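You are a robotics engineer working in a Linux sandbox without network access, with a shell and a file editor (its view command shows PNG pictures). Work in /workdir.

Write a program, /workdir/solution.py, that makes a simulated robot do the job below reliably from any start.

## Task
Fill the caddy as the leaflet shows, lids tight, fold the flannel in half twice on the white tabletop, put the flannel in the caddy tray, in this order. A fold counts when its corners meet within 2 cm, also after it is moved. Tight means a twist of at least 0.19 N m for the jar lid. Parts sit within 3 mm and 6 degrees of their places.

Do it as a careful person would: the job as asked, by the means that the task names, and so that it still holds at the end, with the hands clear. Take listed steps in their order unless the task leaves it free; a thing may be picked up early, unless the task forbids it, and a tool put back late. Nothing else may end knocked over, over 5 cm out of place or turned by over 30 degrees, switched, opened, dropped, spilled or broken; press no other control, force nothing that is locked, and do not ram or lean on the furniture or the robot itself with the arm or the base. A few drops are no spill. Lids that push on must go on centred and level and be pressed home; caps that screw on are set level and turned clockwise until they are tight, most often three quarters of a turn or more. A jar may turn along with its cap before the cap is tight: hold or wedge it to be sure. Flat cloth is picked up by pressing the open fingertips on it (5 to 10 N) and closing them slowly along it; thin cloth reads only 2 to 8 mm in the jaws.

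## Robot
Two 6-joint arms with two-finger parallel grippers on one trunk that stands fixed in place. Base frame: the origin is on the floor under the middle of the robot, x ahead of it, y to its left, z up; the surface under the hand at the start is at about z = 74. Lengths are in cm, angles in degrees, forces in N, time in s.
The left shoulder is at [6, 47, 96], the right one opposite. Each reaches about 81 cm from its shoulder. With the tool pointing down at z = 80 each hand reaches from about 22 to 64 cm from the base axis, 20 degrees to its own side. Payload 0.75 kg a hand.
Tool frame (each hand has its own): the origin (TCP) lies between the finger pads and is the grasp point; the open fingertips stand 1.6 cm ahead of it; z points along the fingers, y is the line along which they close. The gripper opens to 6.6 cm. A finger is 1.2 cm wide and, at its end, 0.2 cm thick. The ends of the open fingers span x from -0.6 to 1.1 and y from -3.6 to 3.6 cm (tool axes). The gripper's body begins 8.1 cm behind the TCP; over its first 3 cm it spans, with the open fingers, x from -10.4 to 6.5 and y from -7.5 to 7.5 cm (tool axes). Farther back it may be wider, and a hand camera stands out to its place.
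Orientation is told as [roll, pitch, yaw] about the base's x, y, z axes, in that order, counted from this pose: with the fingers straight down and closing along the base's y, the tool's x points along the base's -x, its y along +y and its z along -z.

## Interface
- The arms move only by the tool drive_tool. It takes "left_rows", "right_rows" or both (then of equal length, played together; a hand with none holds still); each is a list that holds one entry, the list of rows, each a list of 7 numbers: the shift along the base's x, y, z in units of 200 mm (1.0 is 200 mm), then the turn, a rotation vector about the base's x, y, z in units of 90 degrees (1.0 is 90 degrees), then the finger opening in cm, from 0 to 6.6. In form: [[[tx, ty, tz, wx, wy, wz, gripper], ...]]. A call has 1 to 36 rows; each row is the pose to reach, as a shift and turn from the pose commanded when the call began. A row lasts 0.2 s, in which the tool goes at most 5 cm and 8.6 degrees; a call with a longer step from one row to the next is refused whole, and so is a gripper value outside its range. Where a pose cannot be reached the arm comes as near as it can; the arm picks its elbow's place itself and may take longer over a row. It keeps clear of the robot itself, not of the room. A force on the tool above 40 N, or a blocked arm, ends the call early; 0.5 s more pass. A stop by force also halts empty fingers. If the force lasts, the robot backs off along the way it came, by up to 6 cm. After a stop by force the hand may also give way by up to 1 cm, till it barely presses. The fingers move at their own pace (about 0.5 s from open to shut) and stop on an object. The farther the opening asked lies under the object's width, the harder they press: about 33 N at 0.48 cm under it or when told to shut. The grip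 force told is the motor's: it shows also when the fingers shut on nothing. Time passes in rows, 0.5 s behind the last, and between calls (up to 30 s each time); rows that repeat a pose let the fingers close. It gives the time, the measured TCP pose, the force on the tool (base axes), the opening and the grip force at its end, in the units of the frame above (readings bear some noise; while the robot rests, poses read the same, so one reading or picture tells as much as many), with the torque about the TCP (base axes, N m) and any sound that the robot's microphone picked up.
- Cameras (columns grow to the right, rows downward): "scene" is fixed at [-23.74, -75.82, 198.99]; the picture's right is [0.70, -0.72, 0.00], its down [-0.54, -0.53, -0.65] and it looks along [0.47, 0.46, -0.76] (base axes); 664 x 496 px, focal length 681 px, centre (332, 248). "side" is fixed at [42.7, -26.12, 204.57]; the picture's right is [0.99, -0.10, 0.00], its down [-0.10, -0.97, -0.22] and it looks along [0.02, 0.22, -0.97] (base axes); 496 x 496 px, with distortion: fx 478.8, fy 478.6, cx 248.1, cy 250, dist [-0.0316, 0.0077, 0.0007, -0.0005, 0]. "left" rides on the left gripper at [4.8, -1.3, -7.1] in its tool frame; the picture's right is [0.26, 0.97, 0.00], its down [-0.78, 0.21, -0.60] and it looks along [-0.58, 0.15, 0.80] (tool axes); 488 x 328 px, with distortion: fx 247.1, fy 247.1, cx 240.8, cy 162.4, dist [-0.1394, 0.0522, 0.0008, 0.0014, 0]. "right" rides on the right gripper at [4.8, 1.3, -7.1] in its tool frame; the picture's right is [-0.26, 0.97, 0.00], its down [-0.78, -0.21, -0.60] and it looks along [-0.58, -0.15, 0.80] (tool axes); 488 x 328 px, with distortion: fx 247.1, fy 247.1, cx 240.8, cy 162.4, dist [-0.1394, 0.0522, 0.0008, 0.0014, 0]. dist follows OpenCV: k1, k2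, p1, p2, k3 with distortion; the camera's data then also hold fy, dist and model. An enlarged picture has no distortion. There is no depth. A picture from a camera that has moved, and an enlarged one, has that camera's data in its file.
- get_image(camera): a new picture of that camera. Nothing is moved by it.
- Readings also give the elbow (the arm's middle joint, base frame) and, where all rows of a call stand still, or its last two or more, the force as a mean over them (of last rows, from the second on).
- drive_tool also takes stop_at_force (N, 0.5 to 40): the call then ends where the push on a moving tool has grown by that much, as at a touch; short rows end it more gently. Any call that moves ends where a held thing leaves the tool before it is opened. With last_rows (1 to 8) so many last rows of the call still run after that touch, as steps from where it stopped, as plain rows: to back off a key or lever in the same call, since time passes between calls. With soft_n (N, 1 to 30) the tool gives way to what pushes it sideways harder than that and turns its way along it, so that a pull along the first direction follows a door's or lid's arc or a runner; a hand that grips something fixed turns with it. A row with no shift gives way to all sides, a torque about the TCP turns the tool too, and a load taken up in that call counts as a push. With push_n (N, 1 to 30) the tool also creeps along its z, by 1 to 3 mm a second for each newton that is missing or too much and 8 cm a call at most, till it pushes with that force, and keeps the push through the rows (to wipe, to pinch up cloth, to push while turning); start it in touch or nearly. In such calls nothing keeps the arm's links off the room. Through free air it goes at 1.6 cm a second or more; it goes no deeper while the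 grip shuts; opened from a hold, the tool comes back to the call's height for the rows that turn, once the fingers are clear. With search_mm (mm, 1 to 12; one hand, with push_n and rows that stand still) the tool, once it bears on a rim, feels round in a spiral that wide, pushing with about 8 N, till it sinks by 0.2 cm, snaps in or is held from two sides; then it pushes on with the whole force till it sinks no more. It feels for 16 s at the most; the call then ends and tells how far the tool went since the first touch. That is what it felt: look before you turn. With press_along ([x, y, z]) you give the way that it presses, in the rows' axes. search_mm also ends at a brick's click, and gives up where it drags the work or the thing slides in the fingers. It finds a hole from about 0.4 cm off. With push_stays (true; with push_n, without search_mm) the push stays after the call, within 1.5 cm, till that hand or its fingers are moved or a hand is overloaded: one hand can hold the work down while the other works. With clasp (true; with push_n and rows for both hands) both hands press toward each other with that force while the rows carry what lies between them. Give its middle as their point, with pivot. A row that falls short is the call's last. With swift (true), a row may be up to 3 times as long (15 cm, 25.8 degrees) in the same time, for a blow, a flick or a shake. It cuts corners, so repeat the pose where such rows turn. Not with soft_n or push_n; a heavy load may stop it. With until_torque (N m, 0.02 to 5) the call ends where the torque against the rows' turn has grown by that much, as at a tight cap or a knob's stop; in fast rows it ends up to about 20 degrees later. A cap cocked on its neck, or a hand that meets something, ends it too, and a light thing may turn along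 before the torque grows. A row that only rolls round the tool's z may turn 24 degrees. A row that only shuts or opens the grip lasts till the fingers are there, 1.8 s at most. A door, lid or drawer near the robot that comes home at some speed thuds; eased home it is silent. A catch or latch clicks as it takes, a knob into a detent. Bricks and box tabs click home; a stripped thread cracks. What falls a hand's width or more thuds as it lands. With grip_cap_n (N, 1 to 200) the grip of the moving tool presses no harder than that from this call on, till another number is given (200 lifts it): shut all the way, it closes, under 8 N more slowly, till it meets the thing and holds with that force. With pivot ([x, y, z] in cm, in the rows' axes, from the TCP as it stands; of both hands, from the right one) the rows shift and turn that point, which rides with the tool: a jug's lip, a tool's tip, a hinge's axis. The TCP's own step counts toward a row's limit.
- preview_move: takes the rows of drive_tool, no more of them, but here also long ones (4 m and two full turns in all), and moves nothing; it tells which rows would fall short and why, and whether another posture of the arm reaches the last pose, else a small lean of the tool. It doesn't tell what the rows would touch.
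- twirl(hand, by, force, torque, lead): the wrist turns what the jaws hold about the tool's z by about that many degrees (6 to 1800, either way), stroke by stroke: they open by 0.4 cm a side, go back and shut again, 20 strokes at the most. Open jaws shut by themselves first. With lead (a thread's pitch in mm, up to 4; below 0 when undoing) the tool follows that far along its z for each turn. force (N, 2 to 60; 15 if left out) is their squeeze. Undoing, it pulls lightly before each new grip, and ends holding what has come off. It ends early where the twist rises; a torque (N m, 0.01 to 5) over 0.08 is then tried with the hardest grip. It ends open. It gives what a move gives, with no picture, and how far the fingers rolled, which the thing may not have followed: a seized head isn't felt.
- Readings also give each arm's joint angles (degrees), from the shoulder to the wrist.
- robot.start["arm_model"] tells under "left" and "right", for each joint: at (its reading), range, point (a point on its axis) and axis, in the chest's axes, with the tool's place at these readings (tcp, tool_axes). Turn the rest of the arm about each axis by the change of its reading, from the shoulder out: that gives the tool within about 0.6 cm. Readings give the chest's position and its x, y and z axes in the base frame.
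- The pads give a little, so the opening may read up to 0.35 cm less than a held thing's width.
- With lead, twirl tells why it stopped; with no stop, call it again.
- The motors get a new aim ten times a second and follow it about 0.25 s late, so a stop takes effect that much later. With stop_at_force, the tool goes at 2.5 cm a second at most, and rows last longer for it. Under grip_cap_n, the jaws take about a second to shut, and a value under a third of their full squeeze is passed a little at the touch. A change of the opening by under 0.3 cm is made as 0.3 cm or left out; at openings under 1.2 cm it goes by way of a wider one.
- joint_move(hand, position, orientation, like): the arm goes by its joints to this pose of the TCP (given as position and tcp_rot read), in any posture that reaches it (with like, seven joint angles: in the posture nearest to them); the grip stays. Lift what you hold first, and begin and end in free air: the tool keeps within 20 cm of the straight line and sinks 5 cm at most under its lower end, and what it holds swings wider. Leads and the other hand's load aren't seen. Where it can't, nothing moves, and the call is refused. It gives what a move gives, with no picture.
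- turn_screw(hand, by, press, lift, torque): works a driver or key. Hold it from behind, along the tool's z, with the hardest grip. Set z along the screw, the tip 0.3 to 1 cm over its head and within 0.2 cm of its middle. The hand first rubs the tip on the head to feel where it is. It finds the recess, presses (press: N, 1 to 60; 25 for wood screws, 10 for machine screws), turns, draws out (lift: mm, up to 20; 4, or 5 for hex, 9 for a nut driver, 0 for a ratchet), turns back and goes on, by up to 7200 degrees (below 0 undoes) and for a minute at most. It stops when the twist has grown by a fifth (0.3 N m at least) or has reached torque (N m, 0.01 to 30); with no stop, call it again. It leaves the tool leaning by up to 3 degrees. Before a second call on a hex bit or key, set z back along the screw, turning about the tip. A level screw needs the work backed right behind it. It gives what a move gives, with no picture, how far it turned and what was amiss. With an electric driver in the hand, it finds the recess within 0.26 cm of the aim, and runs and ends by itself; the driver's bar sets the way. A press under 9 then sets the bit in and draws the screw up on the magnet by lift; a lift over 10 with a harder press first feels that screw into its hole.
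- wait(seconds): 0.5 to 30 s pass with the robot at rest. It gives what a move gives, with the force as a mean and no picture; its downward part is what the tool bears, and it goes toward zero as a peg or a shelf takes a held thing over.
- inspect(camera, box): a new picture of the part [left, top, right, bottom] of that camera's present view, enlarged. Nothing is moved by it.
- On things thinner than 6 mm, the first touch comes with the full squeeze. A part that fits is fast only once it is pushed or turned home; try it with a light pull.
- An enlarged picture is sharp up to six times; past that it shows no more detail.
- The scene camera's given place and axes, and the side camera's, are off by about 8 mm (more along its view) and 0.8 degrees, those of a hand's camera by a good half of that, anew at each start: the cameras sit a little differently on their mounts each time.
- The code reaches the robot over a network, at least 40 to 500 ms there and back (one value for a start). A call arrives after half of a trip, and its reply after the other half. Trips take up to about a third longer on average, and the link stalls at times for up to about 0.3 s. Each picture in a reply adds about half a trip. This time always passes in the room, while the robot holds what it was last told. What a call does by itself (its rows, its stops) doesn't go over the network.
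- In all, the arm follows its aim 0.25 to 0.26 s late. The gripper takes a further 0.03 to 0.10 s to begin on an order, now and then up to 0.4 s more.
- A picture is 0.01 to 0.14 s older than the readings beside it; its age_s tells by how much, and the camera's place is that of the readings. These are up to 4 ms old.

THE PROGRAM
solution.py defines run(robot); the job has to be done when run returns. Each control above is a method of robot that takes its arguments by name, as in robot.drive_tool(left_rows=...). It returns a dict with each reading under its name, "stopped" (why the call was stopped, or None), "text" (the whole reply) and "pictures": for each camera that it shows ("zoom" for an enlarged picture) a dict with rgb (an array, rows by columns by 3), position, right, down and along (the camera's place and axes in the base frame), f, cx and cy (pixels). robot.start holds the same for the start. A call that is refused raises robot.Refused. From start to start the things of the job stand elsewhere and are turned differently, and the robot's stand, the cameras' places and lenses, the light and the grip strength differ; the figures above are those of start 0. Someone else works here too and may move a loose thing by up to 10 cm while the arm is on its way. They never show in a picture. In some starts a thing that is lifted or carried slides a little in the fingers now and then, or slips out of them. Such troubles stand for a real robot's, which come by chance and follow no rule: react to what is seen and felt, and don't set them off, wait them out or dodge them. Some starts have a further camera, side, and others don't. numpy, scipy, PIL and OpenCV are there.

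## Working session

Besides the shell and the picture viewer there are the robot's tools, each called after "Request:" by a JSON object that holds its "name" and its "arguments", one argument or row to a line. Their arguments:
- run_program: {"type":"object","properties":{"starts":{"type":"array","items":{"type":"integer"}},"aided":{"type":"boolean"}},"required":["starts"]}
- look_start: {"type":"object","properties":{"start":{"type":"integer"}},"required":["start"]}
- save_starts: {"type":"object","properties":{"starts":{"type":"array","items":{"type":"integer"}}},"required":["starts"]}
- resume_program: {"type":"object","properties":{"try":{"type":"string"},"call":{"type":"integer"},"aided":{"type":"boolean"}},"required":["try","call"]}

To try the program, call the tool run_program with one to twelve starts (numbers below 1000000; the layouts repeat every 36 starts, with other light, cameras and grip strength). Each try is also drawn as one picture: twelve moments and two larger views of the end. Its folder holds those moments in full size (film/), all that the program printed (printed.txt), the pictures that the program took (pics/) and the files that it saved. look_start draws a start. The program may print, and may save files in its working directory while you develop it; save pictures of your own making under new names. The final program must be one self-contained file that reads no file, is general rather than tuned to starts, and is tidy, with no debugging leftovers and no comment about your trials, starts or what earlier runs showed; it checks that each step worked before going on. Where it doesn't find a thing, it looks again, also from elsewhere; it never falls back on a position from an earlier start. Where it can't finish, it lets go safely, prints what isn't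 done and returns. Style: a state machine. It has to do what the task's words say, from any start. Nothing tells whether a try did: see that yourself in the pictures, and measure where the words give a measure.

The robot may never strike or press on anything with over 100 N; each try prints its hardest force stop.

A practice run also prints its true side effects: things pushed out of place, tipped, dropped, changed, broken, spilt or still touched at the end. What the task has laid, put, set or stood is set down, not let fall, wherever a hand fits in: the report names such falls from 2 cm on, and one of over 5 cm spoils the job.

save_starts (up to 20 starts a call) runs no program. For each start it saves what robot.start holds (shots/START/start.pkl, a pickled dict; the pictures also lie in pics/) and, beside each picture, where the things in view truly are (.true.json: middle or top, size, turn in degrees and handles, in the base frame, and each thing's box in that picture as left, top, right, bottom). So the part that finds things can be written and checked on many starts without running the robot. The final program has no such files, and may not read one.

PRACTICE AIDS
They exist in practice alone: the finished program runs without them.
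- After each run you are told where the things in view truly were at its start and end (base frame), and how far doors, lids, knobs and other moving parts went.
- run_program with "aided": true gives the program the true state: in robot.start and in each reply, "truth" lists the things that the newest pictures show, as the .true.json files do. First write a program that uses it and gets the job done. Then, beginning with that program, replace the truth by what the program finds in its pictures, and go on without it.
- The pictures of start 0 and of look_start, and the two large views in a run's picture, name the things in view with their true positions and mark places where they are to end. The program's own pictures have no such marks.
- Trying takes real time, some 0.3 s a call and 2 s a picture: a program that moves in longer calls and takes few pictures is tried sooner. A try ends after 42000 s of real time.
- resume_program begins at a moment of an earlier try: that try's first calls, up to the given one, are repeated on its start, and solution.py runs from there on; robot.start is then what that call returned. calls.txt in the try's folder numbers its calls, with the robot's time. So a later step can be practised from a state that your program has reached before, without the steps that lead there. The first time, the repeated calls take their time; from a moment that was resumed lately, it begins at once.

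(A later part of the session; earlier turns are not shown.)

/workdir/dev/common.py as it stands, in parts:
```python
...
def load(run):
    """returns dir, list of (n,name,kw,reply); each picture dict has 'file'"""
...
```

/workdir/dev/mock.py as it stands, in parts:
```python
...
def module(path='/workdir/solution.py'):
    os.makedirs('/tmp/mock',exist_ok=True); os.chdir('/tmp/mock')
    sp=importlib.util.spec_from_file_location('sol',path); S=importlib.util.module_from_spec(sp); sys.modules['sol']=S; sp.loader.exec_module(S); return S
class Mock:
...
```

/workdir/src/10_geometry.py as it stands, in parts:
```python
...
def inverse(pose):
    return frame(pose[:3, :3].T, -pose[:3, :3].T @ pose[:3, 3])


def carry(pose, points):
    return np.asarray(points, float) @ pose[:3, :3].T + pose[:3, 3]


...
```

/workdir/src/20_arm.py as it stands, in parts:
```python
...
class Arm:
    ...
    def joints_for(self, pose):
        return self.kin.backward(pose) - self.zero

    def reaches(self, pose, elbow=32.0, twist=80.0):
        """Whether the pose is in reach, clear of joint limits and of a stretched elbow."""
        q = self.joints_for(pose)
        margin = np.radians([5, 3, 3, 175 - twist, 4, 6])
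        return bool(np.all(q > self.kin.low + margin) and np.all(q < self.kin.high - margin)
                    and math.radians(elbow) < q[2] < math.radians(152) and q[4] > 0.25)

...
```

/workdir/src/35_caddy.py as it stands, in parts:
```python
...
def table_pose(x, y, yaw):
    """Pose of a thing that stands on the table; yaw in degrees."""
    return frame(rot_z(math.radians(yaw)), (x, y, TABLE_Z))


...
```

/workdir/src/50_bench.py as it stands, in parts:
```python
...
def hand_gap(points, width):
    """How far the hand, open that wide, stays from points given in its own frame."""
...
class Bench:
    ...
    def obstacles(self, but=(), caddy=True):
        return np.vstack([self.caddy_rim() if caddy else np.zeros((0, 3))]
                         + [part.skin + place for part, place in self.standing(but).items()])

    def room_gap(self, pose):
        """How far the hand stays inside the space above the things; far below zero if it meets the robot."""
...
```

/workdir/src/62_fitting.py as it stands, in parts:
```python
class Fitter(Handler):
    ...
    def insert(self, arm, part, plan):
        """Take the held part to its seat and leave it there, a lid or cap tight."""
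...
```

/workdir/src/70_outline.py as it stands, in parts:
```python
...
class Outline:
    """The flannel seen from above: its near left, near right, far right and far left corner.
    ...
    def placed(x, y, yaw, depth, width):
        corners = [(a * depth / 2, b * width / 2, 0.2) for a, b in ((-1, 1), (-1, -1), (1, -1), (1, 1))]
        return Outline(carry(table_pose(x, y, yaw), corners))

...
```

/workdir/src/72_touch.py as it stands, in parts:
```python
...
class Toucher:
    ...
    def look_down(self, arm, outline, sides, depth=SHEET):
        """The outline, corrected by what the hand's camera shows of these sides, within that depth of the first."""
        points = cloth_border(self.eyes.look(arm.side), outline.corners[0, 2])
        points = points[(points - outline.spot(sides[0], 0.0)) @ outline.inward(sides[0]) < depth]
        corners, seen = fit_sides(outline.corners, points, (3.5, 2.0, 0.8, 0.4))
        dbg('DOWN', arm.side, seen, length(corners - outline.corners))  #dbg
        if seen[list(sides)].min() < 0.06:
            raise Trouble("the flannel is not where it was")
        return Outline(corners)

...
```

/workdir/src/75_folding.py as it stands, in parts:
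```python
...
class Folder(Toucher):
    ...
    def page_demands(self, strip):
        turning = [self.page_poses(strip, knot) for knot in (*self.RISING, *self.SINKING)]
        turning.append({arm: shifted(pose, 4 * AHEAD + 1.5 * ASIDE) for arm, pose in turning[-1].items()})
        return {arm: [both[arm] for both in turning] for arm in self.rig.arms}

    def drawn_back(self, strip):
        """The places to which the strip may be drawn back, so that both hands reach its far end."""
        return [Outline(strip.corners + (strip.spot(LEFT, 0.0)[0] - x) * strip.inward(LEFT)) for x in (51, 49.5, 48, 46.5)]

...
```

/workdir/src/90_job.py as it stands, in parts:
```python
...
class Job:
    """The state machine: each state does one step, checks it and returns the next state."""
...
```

View /workdir/view/m.png

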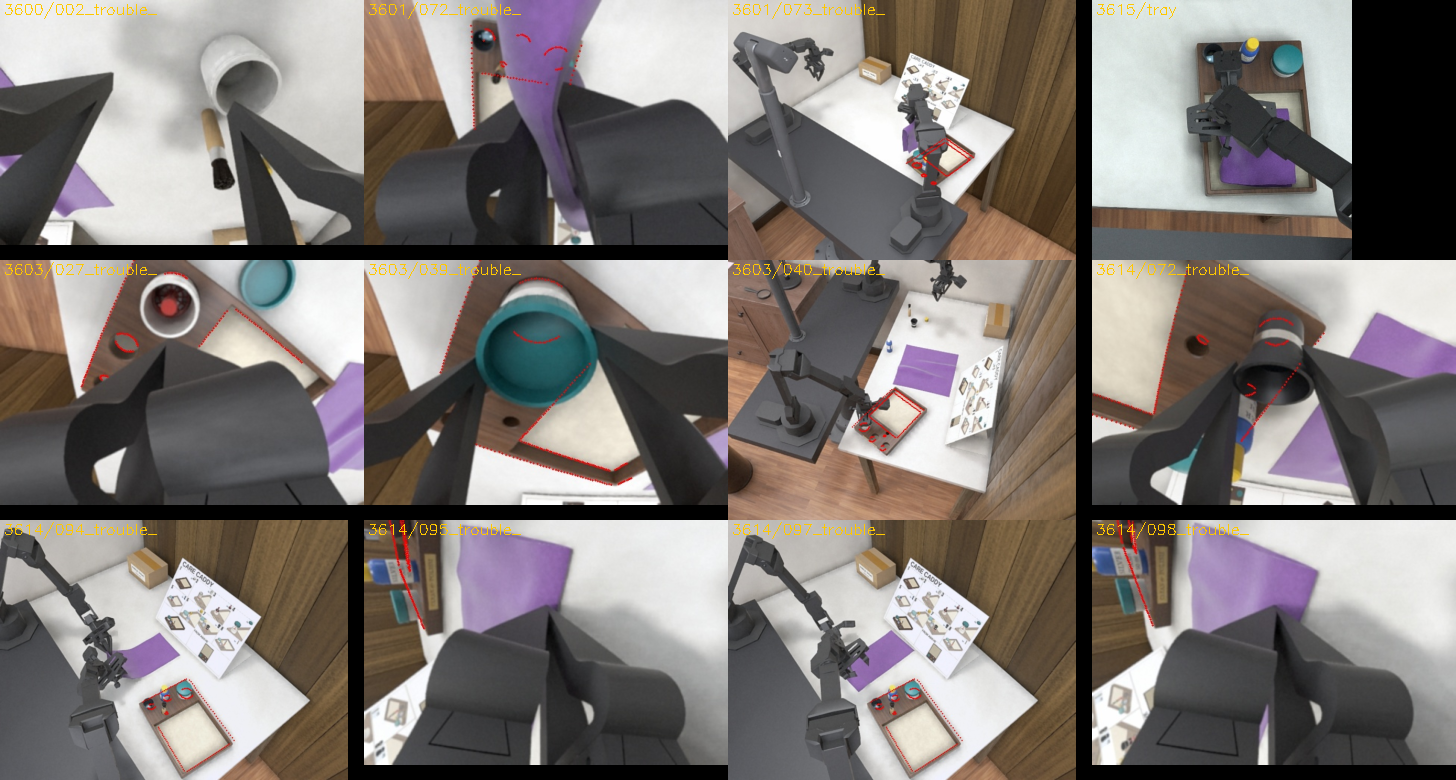

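```bash
cd /workdir && for d in runs/14[235]_*; do echo -n "${d#runs/} "; tr '\n' ' ' < $d/debug.txt | grep -oE "SLID right \[[^]]*\] \[[^]]*\]|TRAY [^|]*|tray SPREAD[^|A-Z]* z " | tail -3 | sed -E 's/SLID right \[[^]]*\]//' | tr '\n' '|' | tr -s ' '; echo; done; grep -A3 "^SEEN 562" runs/145_start3614/debug.txt | cut -c1-200; sed -n '/hang/,/TROUBLE 571/p' runs/145_start3601/debug.txt | cut -c1-150; grep -B14 "TROUBLE 405" runs/145_start3614/debug.txt | grep -E "enter|hold" | cut -c1-150;  cat src/35_caddy.py | sed -n 1,20p; sed -n '/^def sight_caddy/,$p' src/35_caddy.py;  sed -n '/^def search_caddy/,/^def /p' src/35_caddy.py
```

```text
142_start3622  [ 0.35 -0.27 -0.03]|TRAY [1. 0.] (-1, 10, 0) |tray SPREAD 0.86 along 6.4 6.7 6.8 6.5 side 7.2 6.8 7.1 7.2 z |
143_start3625  [-0.2 0.32 0.04]|TRAY [-1. -0.] (-1, 10, 0) |tray SPREAD 2.51 along 5.0 5.2 5.8 5.5 side 9.3 6.8 8.9 7.9 z |
145_start3600 
145_start3601  [-0.03 -0.11 -0.02]| [-0.08 0.14 0.05]|
145_start3603 
145_start3605  [ 0.01 -0.14 -0.02]|TRAY [-1. 0.] (-1, 10, 0) |tray SPREAD 1.27 along 6.2 6.4 5.8 5.3 side 7.8 7.6 8.2 8.2 z |
145_start3606  [ 0.15 0.04 -0. ]|TRAY [-1. -0.] (-1, 10, 0) |tray SPREAD 0.77 along 6.8 7.0 7.3 6.9 side 7.6 7.2 7.5 7.3 z |
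145_start3607  [ 0.12 -0.15 -0.12]|TRAY [-1. -0.] (-1, 10, 0) |tray SPREAD 0.81 along 6.9 7.0 7.0 6.5 side 7.6 7.4 7.5 7.6 z |
145_start3614  [ 0.04 -0.15 0.04]|
145_start3615  [ 0.06 -0.18 0.02]|TRAY [1. 0.] (-1, 10, 0) |tray SPREAD 6.02 along 6.7 6.8 6.0 5.3 side 8.4 8.1 8.9 3.0 z |
145_start3618  [ 0.36 -0.22 0.01]|TRAY [-1. -0.] (-1, 10, 0) |tray SPREAD 1.46 along 6.8 7.0 6.6 6.0 side 7.6 7.1 7.7 8.1 z |
145_start3620  [0.11 0.13 0.07]|TRAY [-1. -0.] (-1, 10, 0) |tray SPREAD 1.03 along 6.4 6.7 6.3 6.1 side 8.5 8.0 8.1 8.7 z |
145_start3625  [ 0.11 -0.08 -0.05]|TRAY [-1. -0.] (-1, 10, 0) |tray SPREAD 0.93 along 6.2 6.5 6.3 6.1 side 7.6 7.1 8.0 7.8 z |
145_start3627  [-0.13 0.2 0.01]|TRAY [ 1. -0.] (-1, 10, 0) |tray SPREAD 0.81 along 6.1 6.5 6.6 6.4 side 7.5 7.4 7.3 7.4 z |
SEEN 562 1 [ 46.5   9.3 -90. ] [28.9 14.7 29.5 14.7] [1.  1.  0.9 0.7] true gaps [0.5 0.5]
DOWN left [0.88 0.62 0.69 1.  ] [0.08 0.12 0.04 0.3 ]

F2SLID left [ 6.  -1.1 -6.7] [-0.18  0.11 -0.19]
 | scoop 0.37 pushed -0.3 -0.1 -0.3 -0.4 | hang 10.1 true 9.1 9.7 10.3 10.3caddy_view 0.58 31 [  36.34  -29.14 -101.21] [0.83 2.   2.01]
caddy_view 0.58 29 [  34.8   -28.74 -101.02] [0.78 2.   1.82]
caddy_view 0.98 41 [  43.05  -30.48 -100.79] [0.07 0.33 0.88]
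caddy_view 1.0 37 [  42.93  -30.45 -100.48] [1.03 0.45 1.2 ]
caddy_view 0.98 60 [  43.15  -30.36 -100.57] [0.85 0.52 1.49]
caddy_view 0.93 25 [  42.96  -30.4  -101.04] [0.27 0.38 1.26]

TROUBLE 571 stow the caddy is not in sight [(array([ 30.01,  42.12, 101.96]), 4.05), (array([ 27.05, -24.51, 105.18]), 0.3)]
enter loupe 0.03 0.4 [0.36 0.02 1.77] [ 0.1 -1.3 11. ]
hold loupe 3.7 [-0.18  0.06  0.19 -0.02  0.63] [0.08 0.05 0.11 0.66 1.44] 0.33 16
enter loupe 0.08 0.5 [0.23 0.1  1.86] [-0.5 -1.2 10.8]
hold loupe 3.7 [-0.2   0.09  0.23 -0.11  0.38] [0.08 0.05 0.11 0.65 1.62] 0.24 12
enter loupe 0.03 0.49 [0.02 0.01 1.85] [ 0.4  0.8 13.5]
hold loupe 3.68 [-0.2   0.07  0.26  0.01  0.76] [0.08 0.05 0.12 0.66 1.71] 0.26 13
enter loupe 0.11 0.5 [0.05 0.15 1.86] [-0.1 -1.1 13.2]
hold loupe 3.68 [-0.22  0.07  0.32 -0.01  0.63] [0.08 0.06 0.12 0.66 1.54] 0.22 11
enter loupe 0.2 0.39 [ 0.23 -0.05  1.76] [-1.3 -1.3 11.5]
# ---------------------------------------------------------------- the caddy

# In the caddy's own frame: origin under its middle, y from the holes toward the tray.
CADDY_HALF = np.array([10.2, 14.8])
CADDY_TOP = 2.96
HOLLOW_TOP = 2.9
CADDY_FLOOR = 0.95
HOLE_FLOOR = 0.8
TRAY_MIDDLE = np.array([0.0, 4.6])
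TRAY_HALF = 9.36
HOLES = {"jar": (-6.4, -10.0, 2.62), "bottle": (0.8, -12.0, 1.63),
         "loupe": (7.4, -12.0, 1.52), "brush": (4.0, -7.0, 0.84)}


def circle(count):
    angles = np.linspace(0, 2 * math.pi, count, endpoint=False)
    return np.stack([np.cos(angles), np.sin(angles)], 1)


def rectangle(half, count):
def sight_caddy(view, pose, doubt):
    """The caddy's full pose as this picture shows it, given a guess off by up to doubt degrees."""
    reaches = (3, 2)
    if doubt > 0.5:
        shift = best_shift(view, pose, caddy_edges(view, pose), view.focal[0] * math.radians(doubt))
        aimed = np.degrees(shift / view.focal)
        pose = view.pose @ nudge([0, 0, 0, -aimed[1], aimed[0], 0]) @ inverse(view.pose) @ pose
        reaches = (14, 10, 7, 4, 3, 2, 2)
    return fit_model([view], caddy_edges, lambda v: pose @ nudge(v), [2, 2, 2, 4, 4, 6], reaches)
def search_caddy(view, last=None):
    """The likeliest pose of the caddy in a picture of the table; near its last pose, if there is one."""
    step = 0.6
    grid = table_grid(step)
    uv = view.project(grid + 2.5 * UP)
    wood, light = (sample(view.material(name) * view.clear, uv) for name in ("walnut", "light"))
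    clear = sample(view.clear, uv)
    yaws, near = np.arange(0, 360, 4), 1.0
    if last is not None:
        yaws, near = table_values(last)[2] + np.arange(-44, 45, 4), length(grid - last[:3, 3]) < 14
    cells = np.arange(-35, 36) * step
    around = np.stack(np.meshgrid(cells, cells), -1)
    found = []
    for yaw in yaws:
        local = around @ rot_z(math.radians(yaw))[:2, :2]
        outside = (np.abs(local) - CADDY_HALF).max(-1)
        off_tray = np.abs(local - TRAY_MIDDLE).max(-1) - TRAY_HALF
        solid = (outside < 0) & (off_tray > -0.2)
        for x, y, radius in HOLES.values():
            solid &= length(local - (x, y)) > radius
        on_deck = local[..., 1] < TRAY_MIDDLE[1] - TRAY_HALF
        score = near
        for colour, zone in ((wood, solid & on_deck), (wood, solid & ~on_deck), (light, off_tray < -1.2),
                             (light, (outside > 1.0) & (outside < 3.0))):
            right, seen = (cv2.filter2D(layer, -1, (zone / zone.sum()).astype(np.float32),
                                        borderType=cv2.BORDER_CONSTANT) for layer in (colour, clear))
            score = score * ((right + 0.04) / (seen + 0.1)).clip(0.02, 1)
        row, column = np.unravel_index(score.argmax(), score.shape)
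        found.append((float(score[row, column]), table_pose(*grid[row, column, :2], yaw)))
    return max(found, key=lambda entry: entry[0])[1]


def sight_caddy(view, pose, doubt):
```

```bash
cd /workdir && for s in 3615 3620 3605; do grep -A2 "hang" runs/145_start$s/debug.txt | grep -oE "caddy_view.*"; done; cat > dev/tq21.py <<'P'
import sys; sys.path.insert(0,'/workdir/dev')
from mock import *
import pickle,glob
S=module(); S.dbg=lambda *a:None
m=Mock(S); J=S.Job(m); J.eyes.caddy=S.table_pose(39.5,-23.8,174); J.bench.seated=list(S.PARTS); F=J.folder
st=pickle.load(open('/workdir/runs/145_start3614/log.pkl','rb'))[3]
err,_=pickle.load(open('/workdir/cache/c2_'+'_'.join(str(v) for v in st['left_position']+st['right_position']),'rb'))
for a,e in zip(J.rig.arms,err.reshape(2,12)): a.zero=np.radians(e[:6])
ob=J.bench.obstacles()
for y,yaw in((7,-90),(8,-90),(9.3,-90),(9.3,-87),(9.3,-93)):
    s=S.Outline.placed(46.5,y,yaw,14.85,29.7); print(y,yaw,end=': ')
    for o in F.drawn_back(s):
        D=F.page_demands(o); R=J.rig.right
        print('el %.0f gap %.1f room %.1f'%(min(np.degrees(R.joints_for(p)[2]) for p in D[R]),min(S.hand_gap(S.carry(S.inverse(p),ob),6) for p in D[R]),min(J.bench.room_gap(p) for a in D for p in D[a] if p[0,3]<45)),end=' | ')
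    print()
P
cd /tmp; python3 /workdir/dev/tq21.py; sed -n '/^def aim_camera/,/^class/p' /workdir/src/40_eyes.py; sed -n '/^class Eyes/,/def note/p' /workdir/src/40_eyes.py
```

```text
caddy_view 0.86 19 [ 40.5  -26.9   94.18] [0.8  0.79 1.87]
caddy_view 0.95 21 [ 40.63 -26.8   94.34] [0.75 0.73 2.09]
caddy_view 0.0 0 [ 28.32 -20.39 135.98] [2. 2. 6.]
caddy_view 0.69 36 [ 36.59 -34.19 -72.8 ] [0.55 1.03 1.46]
caddy_view 0.97 39 [ 37.81 -33.41 -71.34] [0.41 0.94 1.1 ]
caddy_view 0.06 3 [ 43.12 -41.68 -30.72] [1.11 0.94 5.58]
caddy_view 0.97 39 [  42.65  -23.12 -103.02] [0.83 0.25 1.22]
caddy_view 0.96 49 [  42.7   -23.01 -103.09] [0.99 0.13 0.81]
caddy_view 0.96 50 [  42.76  -23.11 -103.13] [0.26 0.11 1.24]
7 -90: el 12 gap 1.8 room 4.5 | el 33 gap 0.8 room 3.3 | el 42 gap 0.4 room 2.1 | el 49 gap 0.1 room 1.9 | 
8 -90: el 12 gap 2.0 room 4.5 | el 24 gap 1.3 room 3.3 | el 37 gap 1.1 room 2.1 | el 45 gap 0.9 room 1.9 | 
9.3 -90: el 12 gap 2.4 room 4.5 | el 12 gap 2.1 room 3.3 | el 27 gap 2.1 room 2.1 | el 38 gap 2.1 room 1.9 | 
9.3 -87: el 12 gap 3.1 room 4.5 | el 12 gap 2.2 room 3.2 | el 12 gap 1.8 room 2.3 | el 34 gap 1.7 room 1.6 | 
9.3 -93: el 12 gap 2.4 room 4.4 | el 16 gap 2.3 room 3.2 | el 33 gap 2.3 room 2.1 | el 41 gap 2.3 room 2.1 | 
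def aim_camera(arm, rotation, target, distance, ahead=0.25):
    """The hand's pose at which its camera sees the target ahead of the fingertips."""
    sight = rotation @ arm.mount[:3, :3] @ unit(np.array([0.0, -ahead, 1.0]))
    return frame(rotation, target - distance * sight - rotation @ arm.mount[:3, 3])


def calibration_poses(arm, caddy, count):
    """Poses that show the caddy to the hand's camera and differ as much as can be."""
    target, poses = carry(caddy, [0.0, -3.0, 2.0]), []
    outward = arm.bearing(target)
    near = arm.side == "right"
    for yaw in np.radians(np.arange(-100, 101, 20)) + outward:
        for lean in np.radians([0, 15, 30] if near else [0, 15, 30, 45]):
            for way in np.radians([-120, -60, 0, 60, 120] if lean else [0]) + outward:
                for distance in (22, 28, 36) if near else (30, 40, 50, 60):
                    pose = aim_camera(arm, hand_rotation(yaw, lean, way), target, distance)
                    x, y, z = pose[:3, 3] - TABLE_Z * UP
                    q = arm.joints_for(pose)
                    if (arm.reaches(pose, 40) and 15 < z < 32 and 20 < x < 44 + 0.3 * z and abs(q[3]) < 0.8
                            and abs(q[5]) < 2.2 and pose[2, 0] > -0.2):
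                        poses.append((q * [0.5, 1, 1, 2, 2, 1], pose))
    joints = np.array([q for q, _ in poses])
    chosen = [int(length(joints - joints.mean(0)).argmin())]
    while len(chosen) < count:
        chosen.append(int(length(joints[:, None] - joints[chosen]).min(1).argmax()))
    return [poses[k][1] for k in chosen[:1] + sorted(chosen[1:], key=lambda k: joints[k, 5])]
class Eyes:
    """Takes pictures, and keeps arms, cameras and caddy in one common frame."""

    ARM_SPREAD = np.array([1.2, 0.5, 0.5, 2.5, 2.5, 2.5, 0.35, 0.35, 0.4, 0.35, 0.35, 0.35])

    def __init__(self, rig):
        self.rig = rig
        pictures = rig.robot.start["pictures"]
        self.arms = {arm.side: arm for arm in rig.arms}
        self.lenses = {name: View(picture, given_pose(picture), np.ones(3)) for name, picture in pictures.items()}
        self.white = {name: white_of(picture["rgb"]) for name, picture in pictures.items()}
        self.fixed = {name: given_pose(pictures[name]) for name in pictures if name not in self.arms}
        self.errors = np.zeros(24)
        self.sightings = []
        self.caddy = None

    def camera_pose(self, camera):
        arm = self.arms.get(camera)
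        return arm.pose @ arm.mount if arm else self.fixed[camera]

    def look(self, camera, at=None, radius=0.0):
        """A new picture; given a point and a radius, enlarged to show that ball."""
        box = None if at is None else self.box(camera, at, radius)
        if box:
            picture = self.rig.robot.inspect(camera=camera, box=box)["pictures"]["zoom"]
        else:
            picture = self.rig.robot.get_image(camera=camera)["pictures"][camera]
        arm = self.arms.get(camera)
        if arm:
            arm.q = arm.kin.backward(given_pose(picture) @ inverse(arm.given_mount))
        view = View(picture, self.camera_pose(camera), self.white[camera])
        if arm:
            for finger in finger_points(arm.width):
                view.hide(carry(arm.pose, finger))
        return view

    def box(self, camera, at, radius):
        lens = self.lenses[camera]
        local = carry(inverse(self.camera_pose(camera)), at)
        half = max(lens.focal[0] * radius / max(local[2], 1.0), lens.size[1] / 12)
        if half > 0.45 * lens.size[1]:
            return None
        middle = np.clip(lens.image_of(local), half, lens.size - half)
        return [int(v) for v in (*(middle - half), *(middle + half))]

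    def note(self, arm, view, fit):
```

```bash
cd /workdir && cat >> dev/tq21.py <<'P'
for y,yaw in((0,-90),(4,-90),(9,-90),(9.3,-88)):
    s=S.Outline.placed(46.5,y,yaw,14.85,29.7)
    for o in F.drawn_back(s)[::3]:
        D=F.page_demands(o); print(y,yaw,[[int(a.reaches(p,12,125)) for p in D[a]] for a in D],[np.degrees(a.joints_for(p)).round() for a in D for p in D[a] if not a.reaches(p,12,125)][:2])
print(np.degrees(R.kin.low),np.degrees(R.kin.high))
P
cd /tmp; python3 /workdir/dev/tq21.py | tail -9;  sed -n '/hang/,/TRAY/p' /workdir/runs/145_start3615/debug.txt | grep -oE "caddy_view.*" | tail -2
```

```text
0 -90 [[1, 1, 1, 1, 1, 1, 1, 1], [1, 1, 1, 1, 1, 1, 1, 1]] []
0 -90 [[0, 1, 1, 1, 1, 1, 1, 1], [1, 1, 1, 1, 1, 1, 1, 1]] [array([ -49.,   20.,  131., -126.,   39.,    9.])]
4 -90 [[1, 1, 1, 1, 1, 1, 1, 1], [1, 1, 1, 1, 1, 1, 1, 1]] []
4 -90 [[1, 1, 1, 1, 1, 1, 1, 1], [1, 1, 1, 1, 1, 1, 1, 1]] []
9 -90 [[1, 1, 1, 1, 1, 1, 1, 1], [1, 1, 1, 1, 1, 1, 1, 0]] [array([ 41.,  81.,  12.,  27.,  67., -52.])]
9 -90 [[1, 1, 1, 1, 1, 1, 1, 1], [1, 1, 1, 1, 1, 1, 1, 1]] []
9.3 -88 [[1, 1, 1, 1, 1, 1, 1, 1], [1, 1, 1, 1, 1, 1, 1, 0]] [array([ 40.,  81.,  12.,  27.,  68., -54.])]
9.3 -88 [[1, 1, 1, 1, 1, 1, 1, 1], [1, 1, 1, 1, 1, 1, 1, 0]] [array([ 43.,  69.,  35.,  29.,  56., -57.])]
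[-175. -104.    2. -175. -105. -175.] [175.  70. 178. 175. 126. 175.]
caddy_view 0.0 0 [ 28.32 -20.39 135.98] [2. 2. 6.]
caddy_view 0.94 77 [ 40.58 -26.99  94.77] [0.42 0.18 1.7 ]
```

```bash
cd /workdir && grep -lE "held thing left|slipped out" runs/*/debug.txt runs/*/printed.txt 2>/dev/null | cut -d/ -f2 | sort -u | tr '\n' ' '; echo; grep -l "seated brush" runs/*/debug.txt | grep -oE "start[0-9]+" | sort -u | wc -l; grep -HE "^SLID (jar|sieve|lid|bottle|cap|loupe|brush)" runs/*/debug.txt | sed 's/runs.//; s/.debug.txt//' | awk '$5>$4||$6>$4' | cut -c1-60 | tr '\n' ';'; echo; grep -B7 -A2 "TROUBLE 177" runs/145_start3603/debug.txt | cut -c1-230;  sed -n '/^JAR/,$p' src/37_parts.py; sed -n '/def edges/,/^JAR/p' src/37_parts.py; sed -n '/^Matches/,$p' src/30_view.py
```

```text
013_start16 013_start19 013_start33 016_start177 031_start141 051_start1 083_start3 145_start3603 
32
083_start0:SLID loupe 0.9 1.49 3.2 3.63;083_start9:SLID lid 0.39 4.04 5.04 4.89;127_start3633:SLID jar 1.2 1.46 1.58 4.56;141_start3615:SLID jar 2.4 0.09 0.12 0.08;141_start3615:SLID jar 2.44 0.07 0.1 0.1;141_start3615:SLID jar 1.96 0.05 0.1 0.12;141_start3616:SLID brush 0.41 1.6 1.74 1.74;141_start3618:SLID jar 1.28 0.18 0.17 0.2;141_start3618:SLID jar 0.77 0.13 0.17 0.17;
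hold lid 5.51 [-0.04 -0.    0.01  0.05 -0.04] [0.02 0.02 0.06 0.61 1.41] 1.0 56
hold lid 5.47 [-0.4  -0.02  0.12  0.2   2.69] [0.03 0.02 0.06 0.62 1.41] 0.98 54
set_down 0.24 [-3.3  9.1 10.2]
pick right lid [1.76 0.   0.9  0.42] fit [-0.06 -0.01 -0.03] 0.85 61
gripped 5.47 0.07 [0.01 0.12 0.11]
hold lid 5.47 [-0.    0.05 -0.07 -0.06 -0.4 ] [0.02 0.02 0.04 0.59 1.31] 0.99 69

TROUBLE 177 seat stopped in row 21 (right hand): the held thing left the tool; the commanded pose is now the measured one [(array([ 30.2 ,  42.21, 102.43]), 6.61), (array([ 31.51, -35.26,  89.03]), 0.0)]
TRUE jar lid [-13.34  -2.62   0.7 ] [28.5, -26.5, 74.7] 180 [74.0, 75.5]
survey right 27 -5 {'lid': 7.5, 'bottle': 7.6, 'loupe': 5.8}
JAR = Part("jar", "shade", 2.8, 5.2,
           (0, 0, "grey"), (2.52, 0, "grey"), (2.6, 0.1, "grey"), (2.6, 4.35, "white"), (2.42, 4.6, "grey"),
           (2.42, 5.6, "white"), (2.17, 5.6, "grey"), (2.17, 0.3, "grey"), (0, 0.3, None))
SIEVE = Part("sieve", "red", 3.8, 1.36,
             (0, 0, "red"), (1.85, 0, "red"), (1.93, 1.4, "red"), (1.8, 1.47, "red"), (0.3, 0.3, "red"),
             (0.3, 3.45, "red"), (0.68, 3.45, "red"), (0.68, 4.6, "red"), (0.58, 4.7, "red"), (0, 4.7, None))
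LID = Part("lid", "deep teal", 0.35, 5.6,
           (0, 0, "teal"), (2.8, 0, "teal"), (2.8, 1.4, "teal"), (2.7, 1.5, "teal"), (0, 1.5, None))
BOTTLE = Part("bottle", "deep blue", 4.6, 3.2,
              (0, 0, "blue"), (1.5, 0, "blue"), (1.6, 0.12, "blue"), (1.6, 2.9, None), (1.6, 5.9, "blue"),
              (1.6, 6.9, "blue"), (1.48, 7.25, "blue"), (1.15, 7.55, "blue"), (0.8, 7.6, "light"),
              (0.8, 8.3, "light"), (0.3, 8.3, "light"), (0.24, 9.0, "light"), (0, 9.0, None))
CAP = Part("cap", "deep yellow", 0.45, 2.2,
           (0, 0, "yellow"), (1.1, 0, "yellow"), (1.1, 1.78, "yellow"), (0.98, 1.9, "yellow"), (0, 1.9, None))
LOUPE = Part("loupe", "black", 3.2, 4.1,
             (0, 0, "slate"), (1.5, 0, "slate"), (1.5, 1.75, None), (1.5, 2.25, "slate"), (1.52, 2.4, "slate"),
             (2.05, 4.3, "slate"), (2.0, 4.4, "slate"), (1.85, 4.4, None), (0, 1.0, None))
BRUSH = Part("brush", "beech", 3.4, 1.6,
             (0, 0, "beech"), (0.7, 0, "beech"), (0.8, 0.15, "beech"), (0.8, 5.4, "beech"), (0.68, 5.85, None),
             (0.66, 7.15, "black"), (0.82, 9.0, "black"), (0, 9.1, None))
PARTS = (JAR, SIEVE, LID, BOTTLE, CAP, LOUPE, BRUSH)


def colour_blobs(view, part):
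    """Pixel positions of patches that have the part's colour and about its size, the largest first."""
    mask = (view.material(part.colour) * view.clear > 0.5).astype(np.uint8)
    mask = cv2.morphologyEx(mask, cv2.MORPH_CLOSE, np.ones((3, 3), np.uint8))
    _, _, stats, middles = cv2.connectedComponentsWithStats(mask)
    places = view.on_level(middles[1:], TABLE_Z + part.top / 2)
    areas = stats[1:, cv2.CC_STAT_AREA] * (length(places - view.eye) / view.focal[0]) ** 2
    whole = part.radius * (2 * part.top + math.pi * part.radius)
    return [places[k] for k in np.argsort(-areas) if 0.02 * whole < areas[k] < 2.5 * whole]


def fit_standing(view, part, place, doubt, height_doubt=0.12):
    """Fit the upright part near a place that is off by up to doubt cm."""
    pose = frame(None, place)
    reach = view.focal[0] * doubt / length(place + part.top / 2 * UP - view.eye)
    if reach > 8:
        middle = place + part.top / 2 * UP
        shift = best_shift(view, pose, part.edges(view, pose), reach)
        pose = shifted(pose, view.on_level(view.project(middle) + shift, middle[2]) - middle)
    reaches = [r for r in (12, 8, 5) if r < reach / 2] + [4, 3, 2]
    return fit_model([view], part.edges, lambda v: shifted(pose, v), [1.0, 1.0, height_doubt], reaches)


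def convinces(fit, part, expected=False):
    """Whether enough of the part's edges were found; shadows easily pass for the white jar's."""
    return fit.support > (0.27 if expected else 0.58 if part is JAR else 0.42) and fit.count >= (60 if part is JAR else 15)


def merit(fit):
    return fit.support * fit.count ** 0.5
    def edges(self, view, pose, lowest=0.0):
        """The part's edges, from that height up, that this camera can see."""
        eye = carry(inverse(pose), view.eye)
        points, along = self.contours(eye)
        across, distance = unit(np.cross(along, points - eye)), length(points - eye)
        pixel = across * (distance / view.focal[0])[:, None]
        (inner, outer), further = ([self.first_hit(eye, points + side * step * pixel)[1] for side in (-1, 1)]
                                   for step in (0.2, 1.2))
        keep = (((self.first_hit(eye, points)[0] - 1) * distance > -0.1) & (inner != outer)
                & (inner == further[0]) & (outer == further[1]) & (inner != "?") & (outer != "?")
                & (points[:, 2] >= lowest))
        swap = inner == ""
        return Edges(points[keep], along[keep], np.where(swap[:, None], -across, across)[keep],
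                     np.where(swap, outer, inner)[keep], np.where(swap, inner, outer)[keep])


JAR = Part("jar", "shade", 2.8, 5.2,
Matches = namedtuple("Matches", "view points targets normals expected")


def edge_pixels(view, pose, edges):
    """Where the edges lie in the picture, and their normals there."""
    uv, ahead, aside = (view.project(carry(pose, edges.points + step))
                        for step in (0, 0.02 * edges.along, 0.02 * edges.outward))
    normals = unit(ahead - uv)[:, ::-1] * [1, -1]
    return uv, normals * np.sign(((aside - uv) * normals).sum(1, keepdims=True))


def side_fit(view, names, others, uv):
    """How well the pixels fit each edge's material; for a background, how badly the other side's."""
    fit = np.ones(uv.shape[:-1], np.float32)
    for name, other in set(zip(names, others)):
        rows = (names == name) & (others == other)
        if name:
            fit[rows] = sample(view.material(name), uv[rows])
        elif other not in ("white", "grey"):
            fit[rows] = 1 - sample(view.material(other), uv[rows])
    return fit * sample(view.clear, uv)


def match_edges(view, pose, edges, reach):
    """Search across each edge, up to reach pixels, for the change between its two materials."""
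    uv, normals = edge_pixels(view, pose, edges)
    offsets = np.arange(-reach - 3, reach + 3.1, 0.5)
    line = uv[:, None] + offsets[:, None] * normals[:, None]
    colours = sample(view.image, line)
    change = length(colours[:, 8:-4] - colours[:, 4:-8])
    fit = (side_fit(view, edges.inner, edges.outer, line[:, :-12])
           * side_fit(view, edges.outer, edges.inner, line[:, 12:]))
    brighter = 1 * (edges.inner == "white") - 1 * (edges.outer == "white")
    fit *= (colours[:, 4:-8, 1] - colours[:, 8:-4, 1]) * brighter[:, None] >= 0
    offsets = offsets[6:-6]
    peaks = np.zeros(change.shape, bool)
    peaks[:, 1:-1] = (change[:, 1:-1] >= change[:, :-2]) & (change[:, 1:-1] > change[:, 2:])
    strength = change * fit * peaks
    score = (np.minimum(strength, 0.15) + 0.1 * strength) * np.exp(-0.5 * (offsets / reach) ** 2)
    rows, best = np.arange(len(uv)), np.clip(score.argmax(1), 1, len(offsets) - 2)
    a, b, c = (change[rows, best + k] for k in (-1, 0, 1))
    found = offsets[best] + 0.5 * np.clip(0.5 * (a - c) / np.minimum(a - 2 * b + c, -1e-6), -1, 1)
    visible = sample(view.clear, line[:, len(line[0]) // 2 + np.array([-6, 6])]).min(1) > 0.9
    good = (strength[rows, best] > 0.035) & visible
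    return Matches(view, edges.points[good], (uv + found[:, None] * normals)[good], normals[good],
                   int(visible.sum()))


def misses(matches, pose):
    """Distances, in pixels, from the model's edges to those found."""
    return ((matches.view.project(carry(pose, matches.points)) - matches.targets) * matches.normals).sum(1)


def best_shift(view, pose, edges, reach):
    """The shift in pixels, up to reach, at which the edges fit the picture best."""
    uv, normals = edge_pixels(view, pose, edges)
    steps = np.linspace(-reach, reach, 31)
    shifts = np.stack(np.meshgrid(steps, steps), -1).reshape(-1, 2)
    gap = max(3.0, reach / 10)
    inner = side_fit(view, edges.inner, edges.outer, (uv - gap * normals)[:, None] + shifts)
    outer = side_fit(view, edges.outer, edges.inner, (uv + gap * normals)[:, None] + shifts)
    step = length(np.subtract(*(sample(view.image, (uv + side * gap * normals)[:, None] + shifts) for side in (-1, 1))))
    return shifts[(inner * outer * np.minimum(step, 0.25)).sum(0).argmax()]


Fit = namedtuple("Fit", "pose values spread information support count")


def fit_model(views, edges_of, pose_of, spread, reaches=(8, 5, 3, 2), values=None):
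    """Fit a model's edges to pictures.

    pose_of(values) is the model's pose; each value is zero give or take its
    spread. support is the share of the edges in sight that were found in place.
    """
    spread = np.asarray(spread, float)
    values = np.zeros(len(spread)) if values is None else np.array(values, float)
    for reach in reaches:
        pose = pose_of(values)
        found = [match_edges(view, pose, edges_of(view, pose), reach) for view in views]
        width = max(0.6, reach / 4)
        for _ in range(4):
            miss, *moved = (np.concatenate([misses(m, pose_of(values + step)) for m in found])
                            for step in np.vstack([0 * spread, 1e-3 * np.eye(len(spread))]))
            slopes = (np.array(moved) - miss).T / 1e-3
            weights = 1 / (1 + (miss / width) ** 2) / (1.0 + width) ** 2
            information = slopes.T @ (slopes * weights[:, None])
            total = information + np.diag(spread ** -2.0)
            values = values - np.linalg.solve(total, slopes.T @ (weights * miss) + values / spread ** 2)
    count = int((np.abs(miss) < 1.2).sum())
    return Fit(pose_of(values), values, np.sqrt(np.diag(np.linalg.inv(total))), information,
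               count / max(1, sum(m.expected for m in found)), count)
```

```bash
cd /workdir && for r in 083_start3 051_start1 013_start16 013_start19 013_start33; do echo == $r; grep -hE -B3 -A1 "held thing left|slipped out" runs/$r/debug.txt runs/$r/printed.txt | head -5 | cut -c1-170; done; grep -HE "is not where it was" runs/{08,09,1}*/printed.txt | sed 's/runs.//; s/.printed.txt//; s/ is not where it was//' | sort -u | tr '\n' ';' | cut -c1-1500
```

```text
== 083_start3
pick left loupe [ 1.8   0.   -0.42 -1.16] fit [-0.26 -0.04  0.58] 0.77 44
gripped 3.89 0.06 [-0.02  0.05 -0.17]
hold loupe 3.89 [-0.02 -0.02 -0.02 -0.12 -0.24] [0.05 0.03 0.08 0.61 1.51] 0.58 26
TROUBLE 313 hand_over stopped in row 16 (left hand): the held thing left the tool; the commanded pose is now the measured one [(array([28.05,  8.12, 90.34]), 0.0), (array
TRUE eye loupe [-28.03  32.75   2.2 ] [28.8, 11.8, 76.2] 0 [74.0, 78.4]
== 051_start1
pick right jar [1.47 0.21 1.22 0.72] fit [-0.06  0.01  0.31] 0.74 141
gripped 4.92 0.02 [0.01 0.23 0.32]
hold jar 4.55 [ 0.05  0.05  0.3   0.13 -1.03] [0.02 0.02 0.04 0.43 0.29] 0.35 51
TROUBLE 27 jar the jar slipped out of the fingers [(array([ 47.79,  33.63, 100.5 ]), 6.6), (array([26.03,  8.84, 81.83]), 4.55)]
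TRUE soaking jar [-35.62 -23.75   4.  ] [26.5, 8.9, 78.0] 3 [75.0, 80.9]
== 013_start16
[1.37 1.61 1.8  0.9  0.75 0.41 1.05 0.79 1.13 1.07 0.74 0.84 0.88 1.21 1.28 0.78]
[[ 0.3  -0.43  0.14 -0.95 -0.8  -0.26  0.21  0.28  0.07  0.05 -0.09 -0.1 ]
 [ 0.02 -0.07 -0.11  1.01 -0.99  4.13  0.11 -0.11  0.54 -0.02 -0.06  0.04]]
TEST right 2 lean 0 w 2.2 out -0.5 F 10 n 3 z -0.01 -> 0.5 0.0 FAIL  stopped in row 3 (right hand): the held thing left
TEST right 6 lean 16 w 3.0 out 0.7 F 4 n 3 z 0.06 -> 0.25 0.25 OK  
== 013_start19
[[ 0.15  0.18  0.31  0.8  -0.    1.85  0.05  0.49  0.08  0.08 -0.    0.04]
 [-1.21 -0.57  0.21  5.13 -0.49  4.09  0.12 -0.13  0.78 -0.06  0.09  0.15]]
TEST right 2 lean 16 w 4.0 out 0.7 F 4 n 3 z 0.3 -> 0.46 0.23 OK  
TEST right 6 lean 0 w 2.2 out 0.7 F 7 n 8 z 0.23 -> 0.0 0.0 FAIL  stopped in row 3 (right hand): the held thing left
TEST right 10 lean 8 w 2.2 out 0.7 F 7 n 8 z 0.29 -> 0.16 0.16 OK  
== 013_start33
TEST right 10 lean 8 w 3.0 out 0.7 F 4 n 8 z -0.21 -> 0.64 0.2 OK  
TEST right 14 lean 0 w 2.2 out -0.5 F 4 n 3 z -0.38 -> 0.0 0.0 FAIL  
TEST right 5 lean 8 w 2.2 out 0.7 F 7 n 8 z -0.18 -> 0.0 0.0 FAIL  
TEST right 9 lean 0 w 2.2 out 0.7 F 7 n 3 z -0.19 -> 0.67 0.0 FAIL  stopped in row 3 (right hand): the held thing left
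TEST right 13 lean 8 w 2.2 out 0.7 F 10 n 8 z -0.14 -> 0.43 0.0 FAIL stopped in row 6 (right hand): the held thing left 
083_start1:secure: the caddy;083_start3:hand_over: the cap;098_start0:fold_twice: the flannel;099_start3:fold_twice: the flannel;102_start10:stow: the flannel;102_start4:hand_over: the jar;102_start5:seat: the loupe;102_start7:seat: the jar;102_start7:stow: the flannel;102_start8:stow: the flannel;125_start3605:hand_over: the brush;125_start3613:seat: the lid;127_start3602:seat: the jar;127_start3605:hand_over: the jar;141_start3605:hand_over: the cap;141_start3619:hand_over: the jar;141_start3622:hand_over: the sieve;145_start3600:hand_over: the jar;145_start3618:hand_over: the jar;145_start3625:hand_over: the lid;
```

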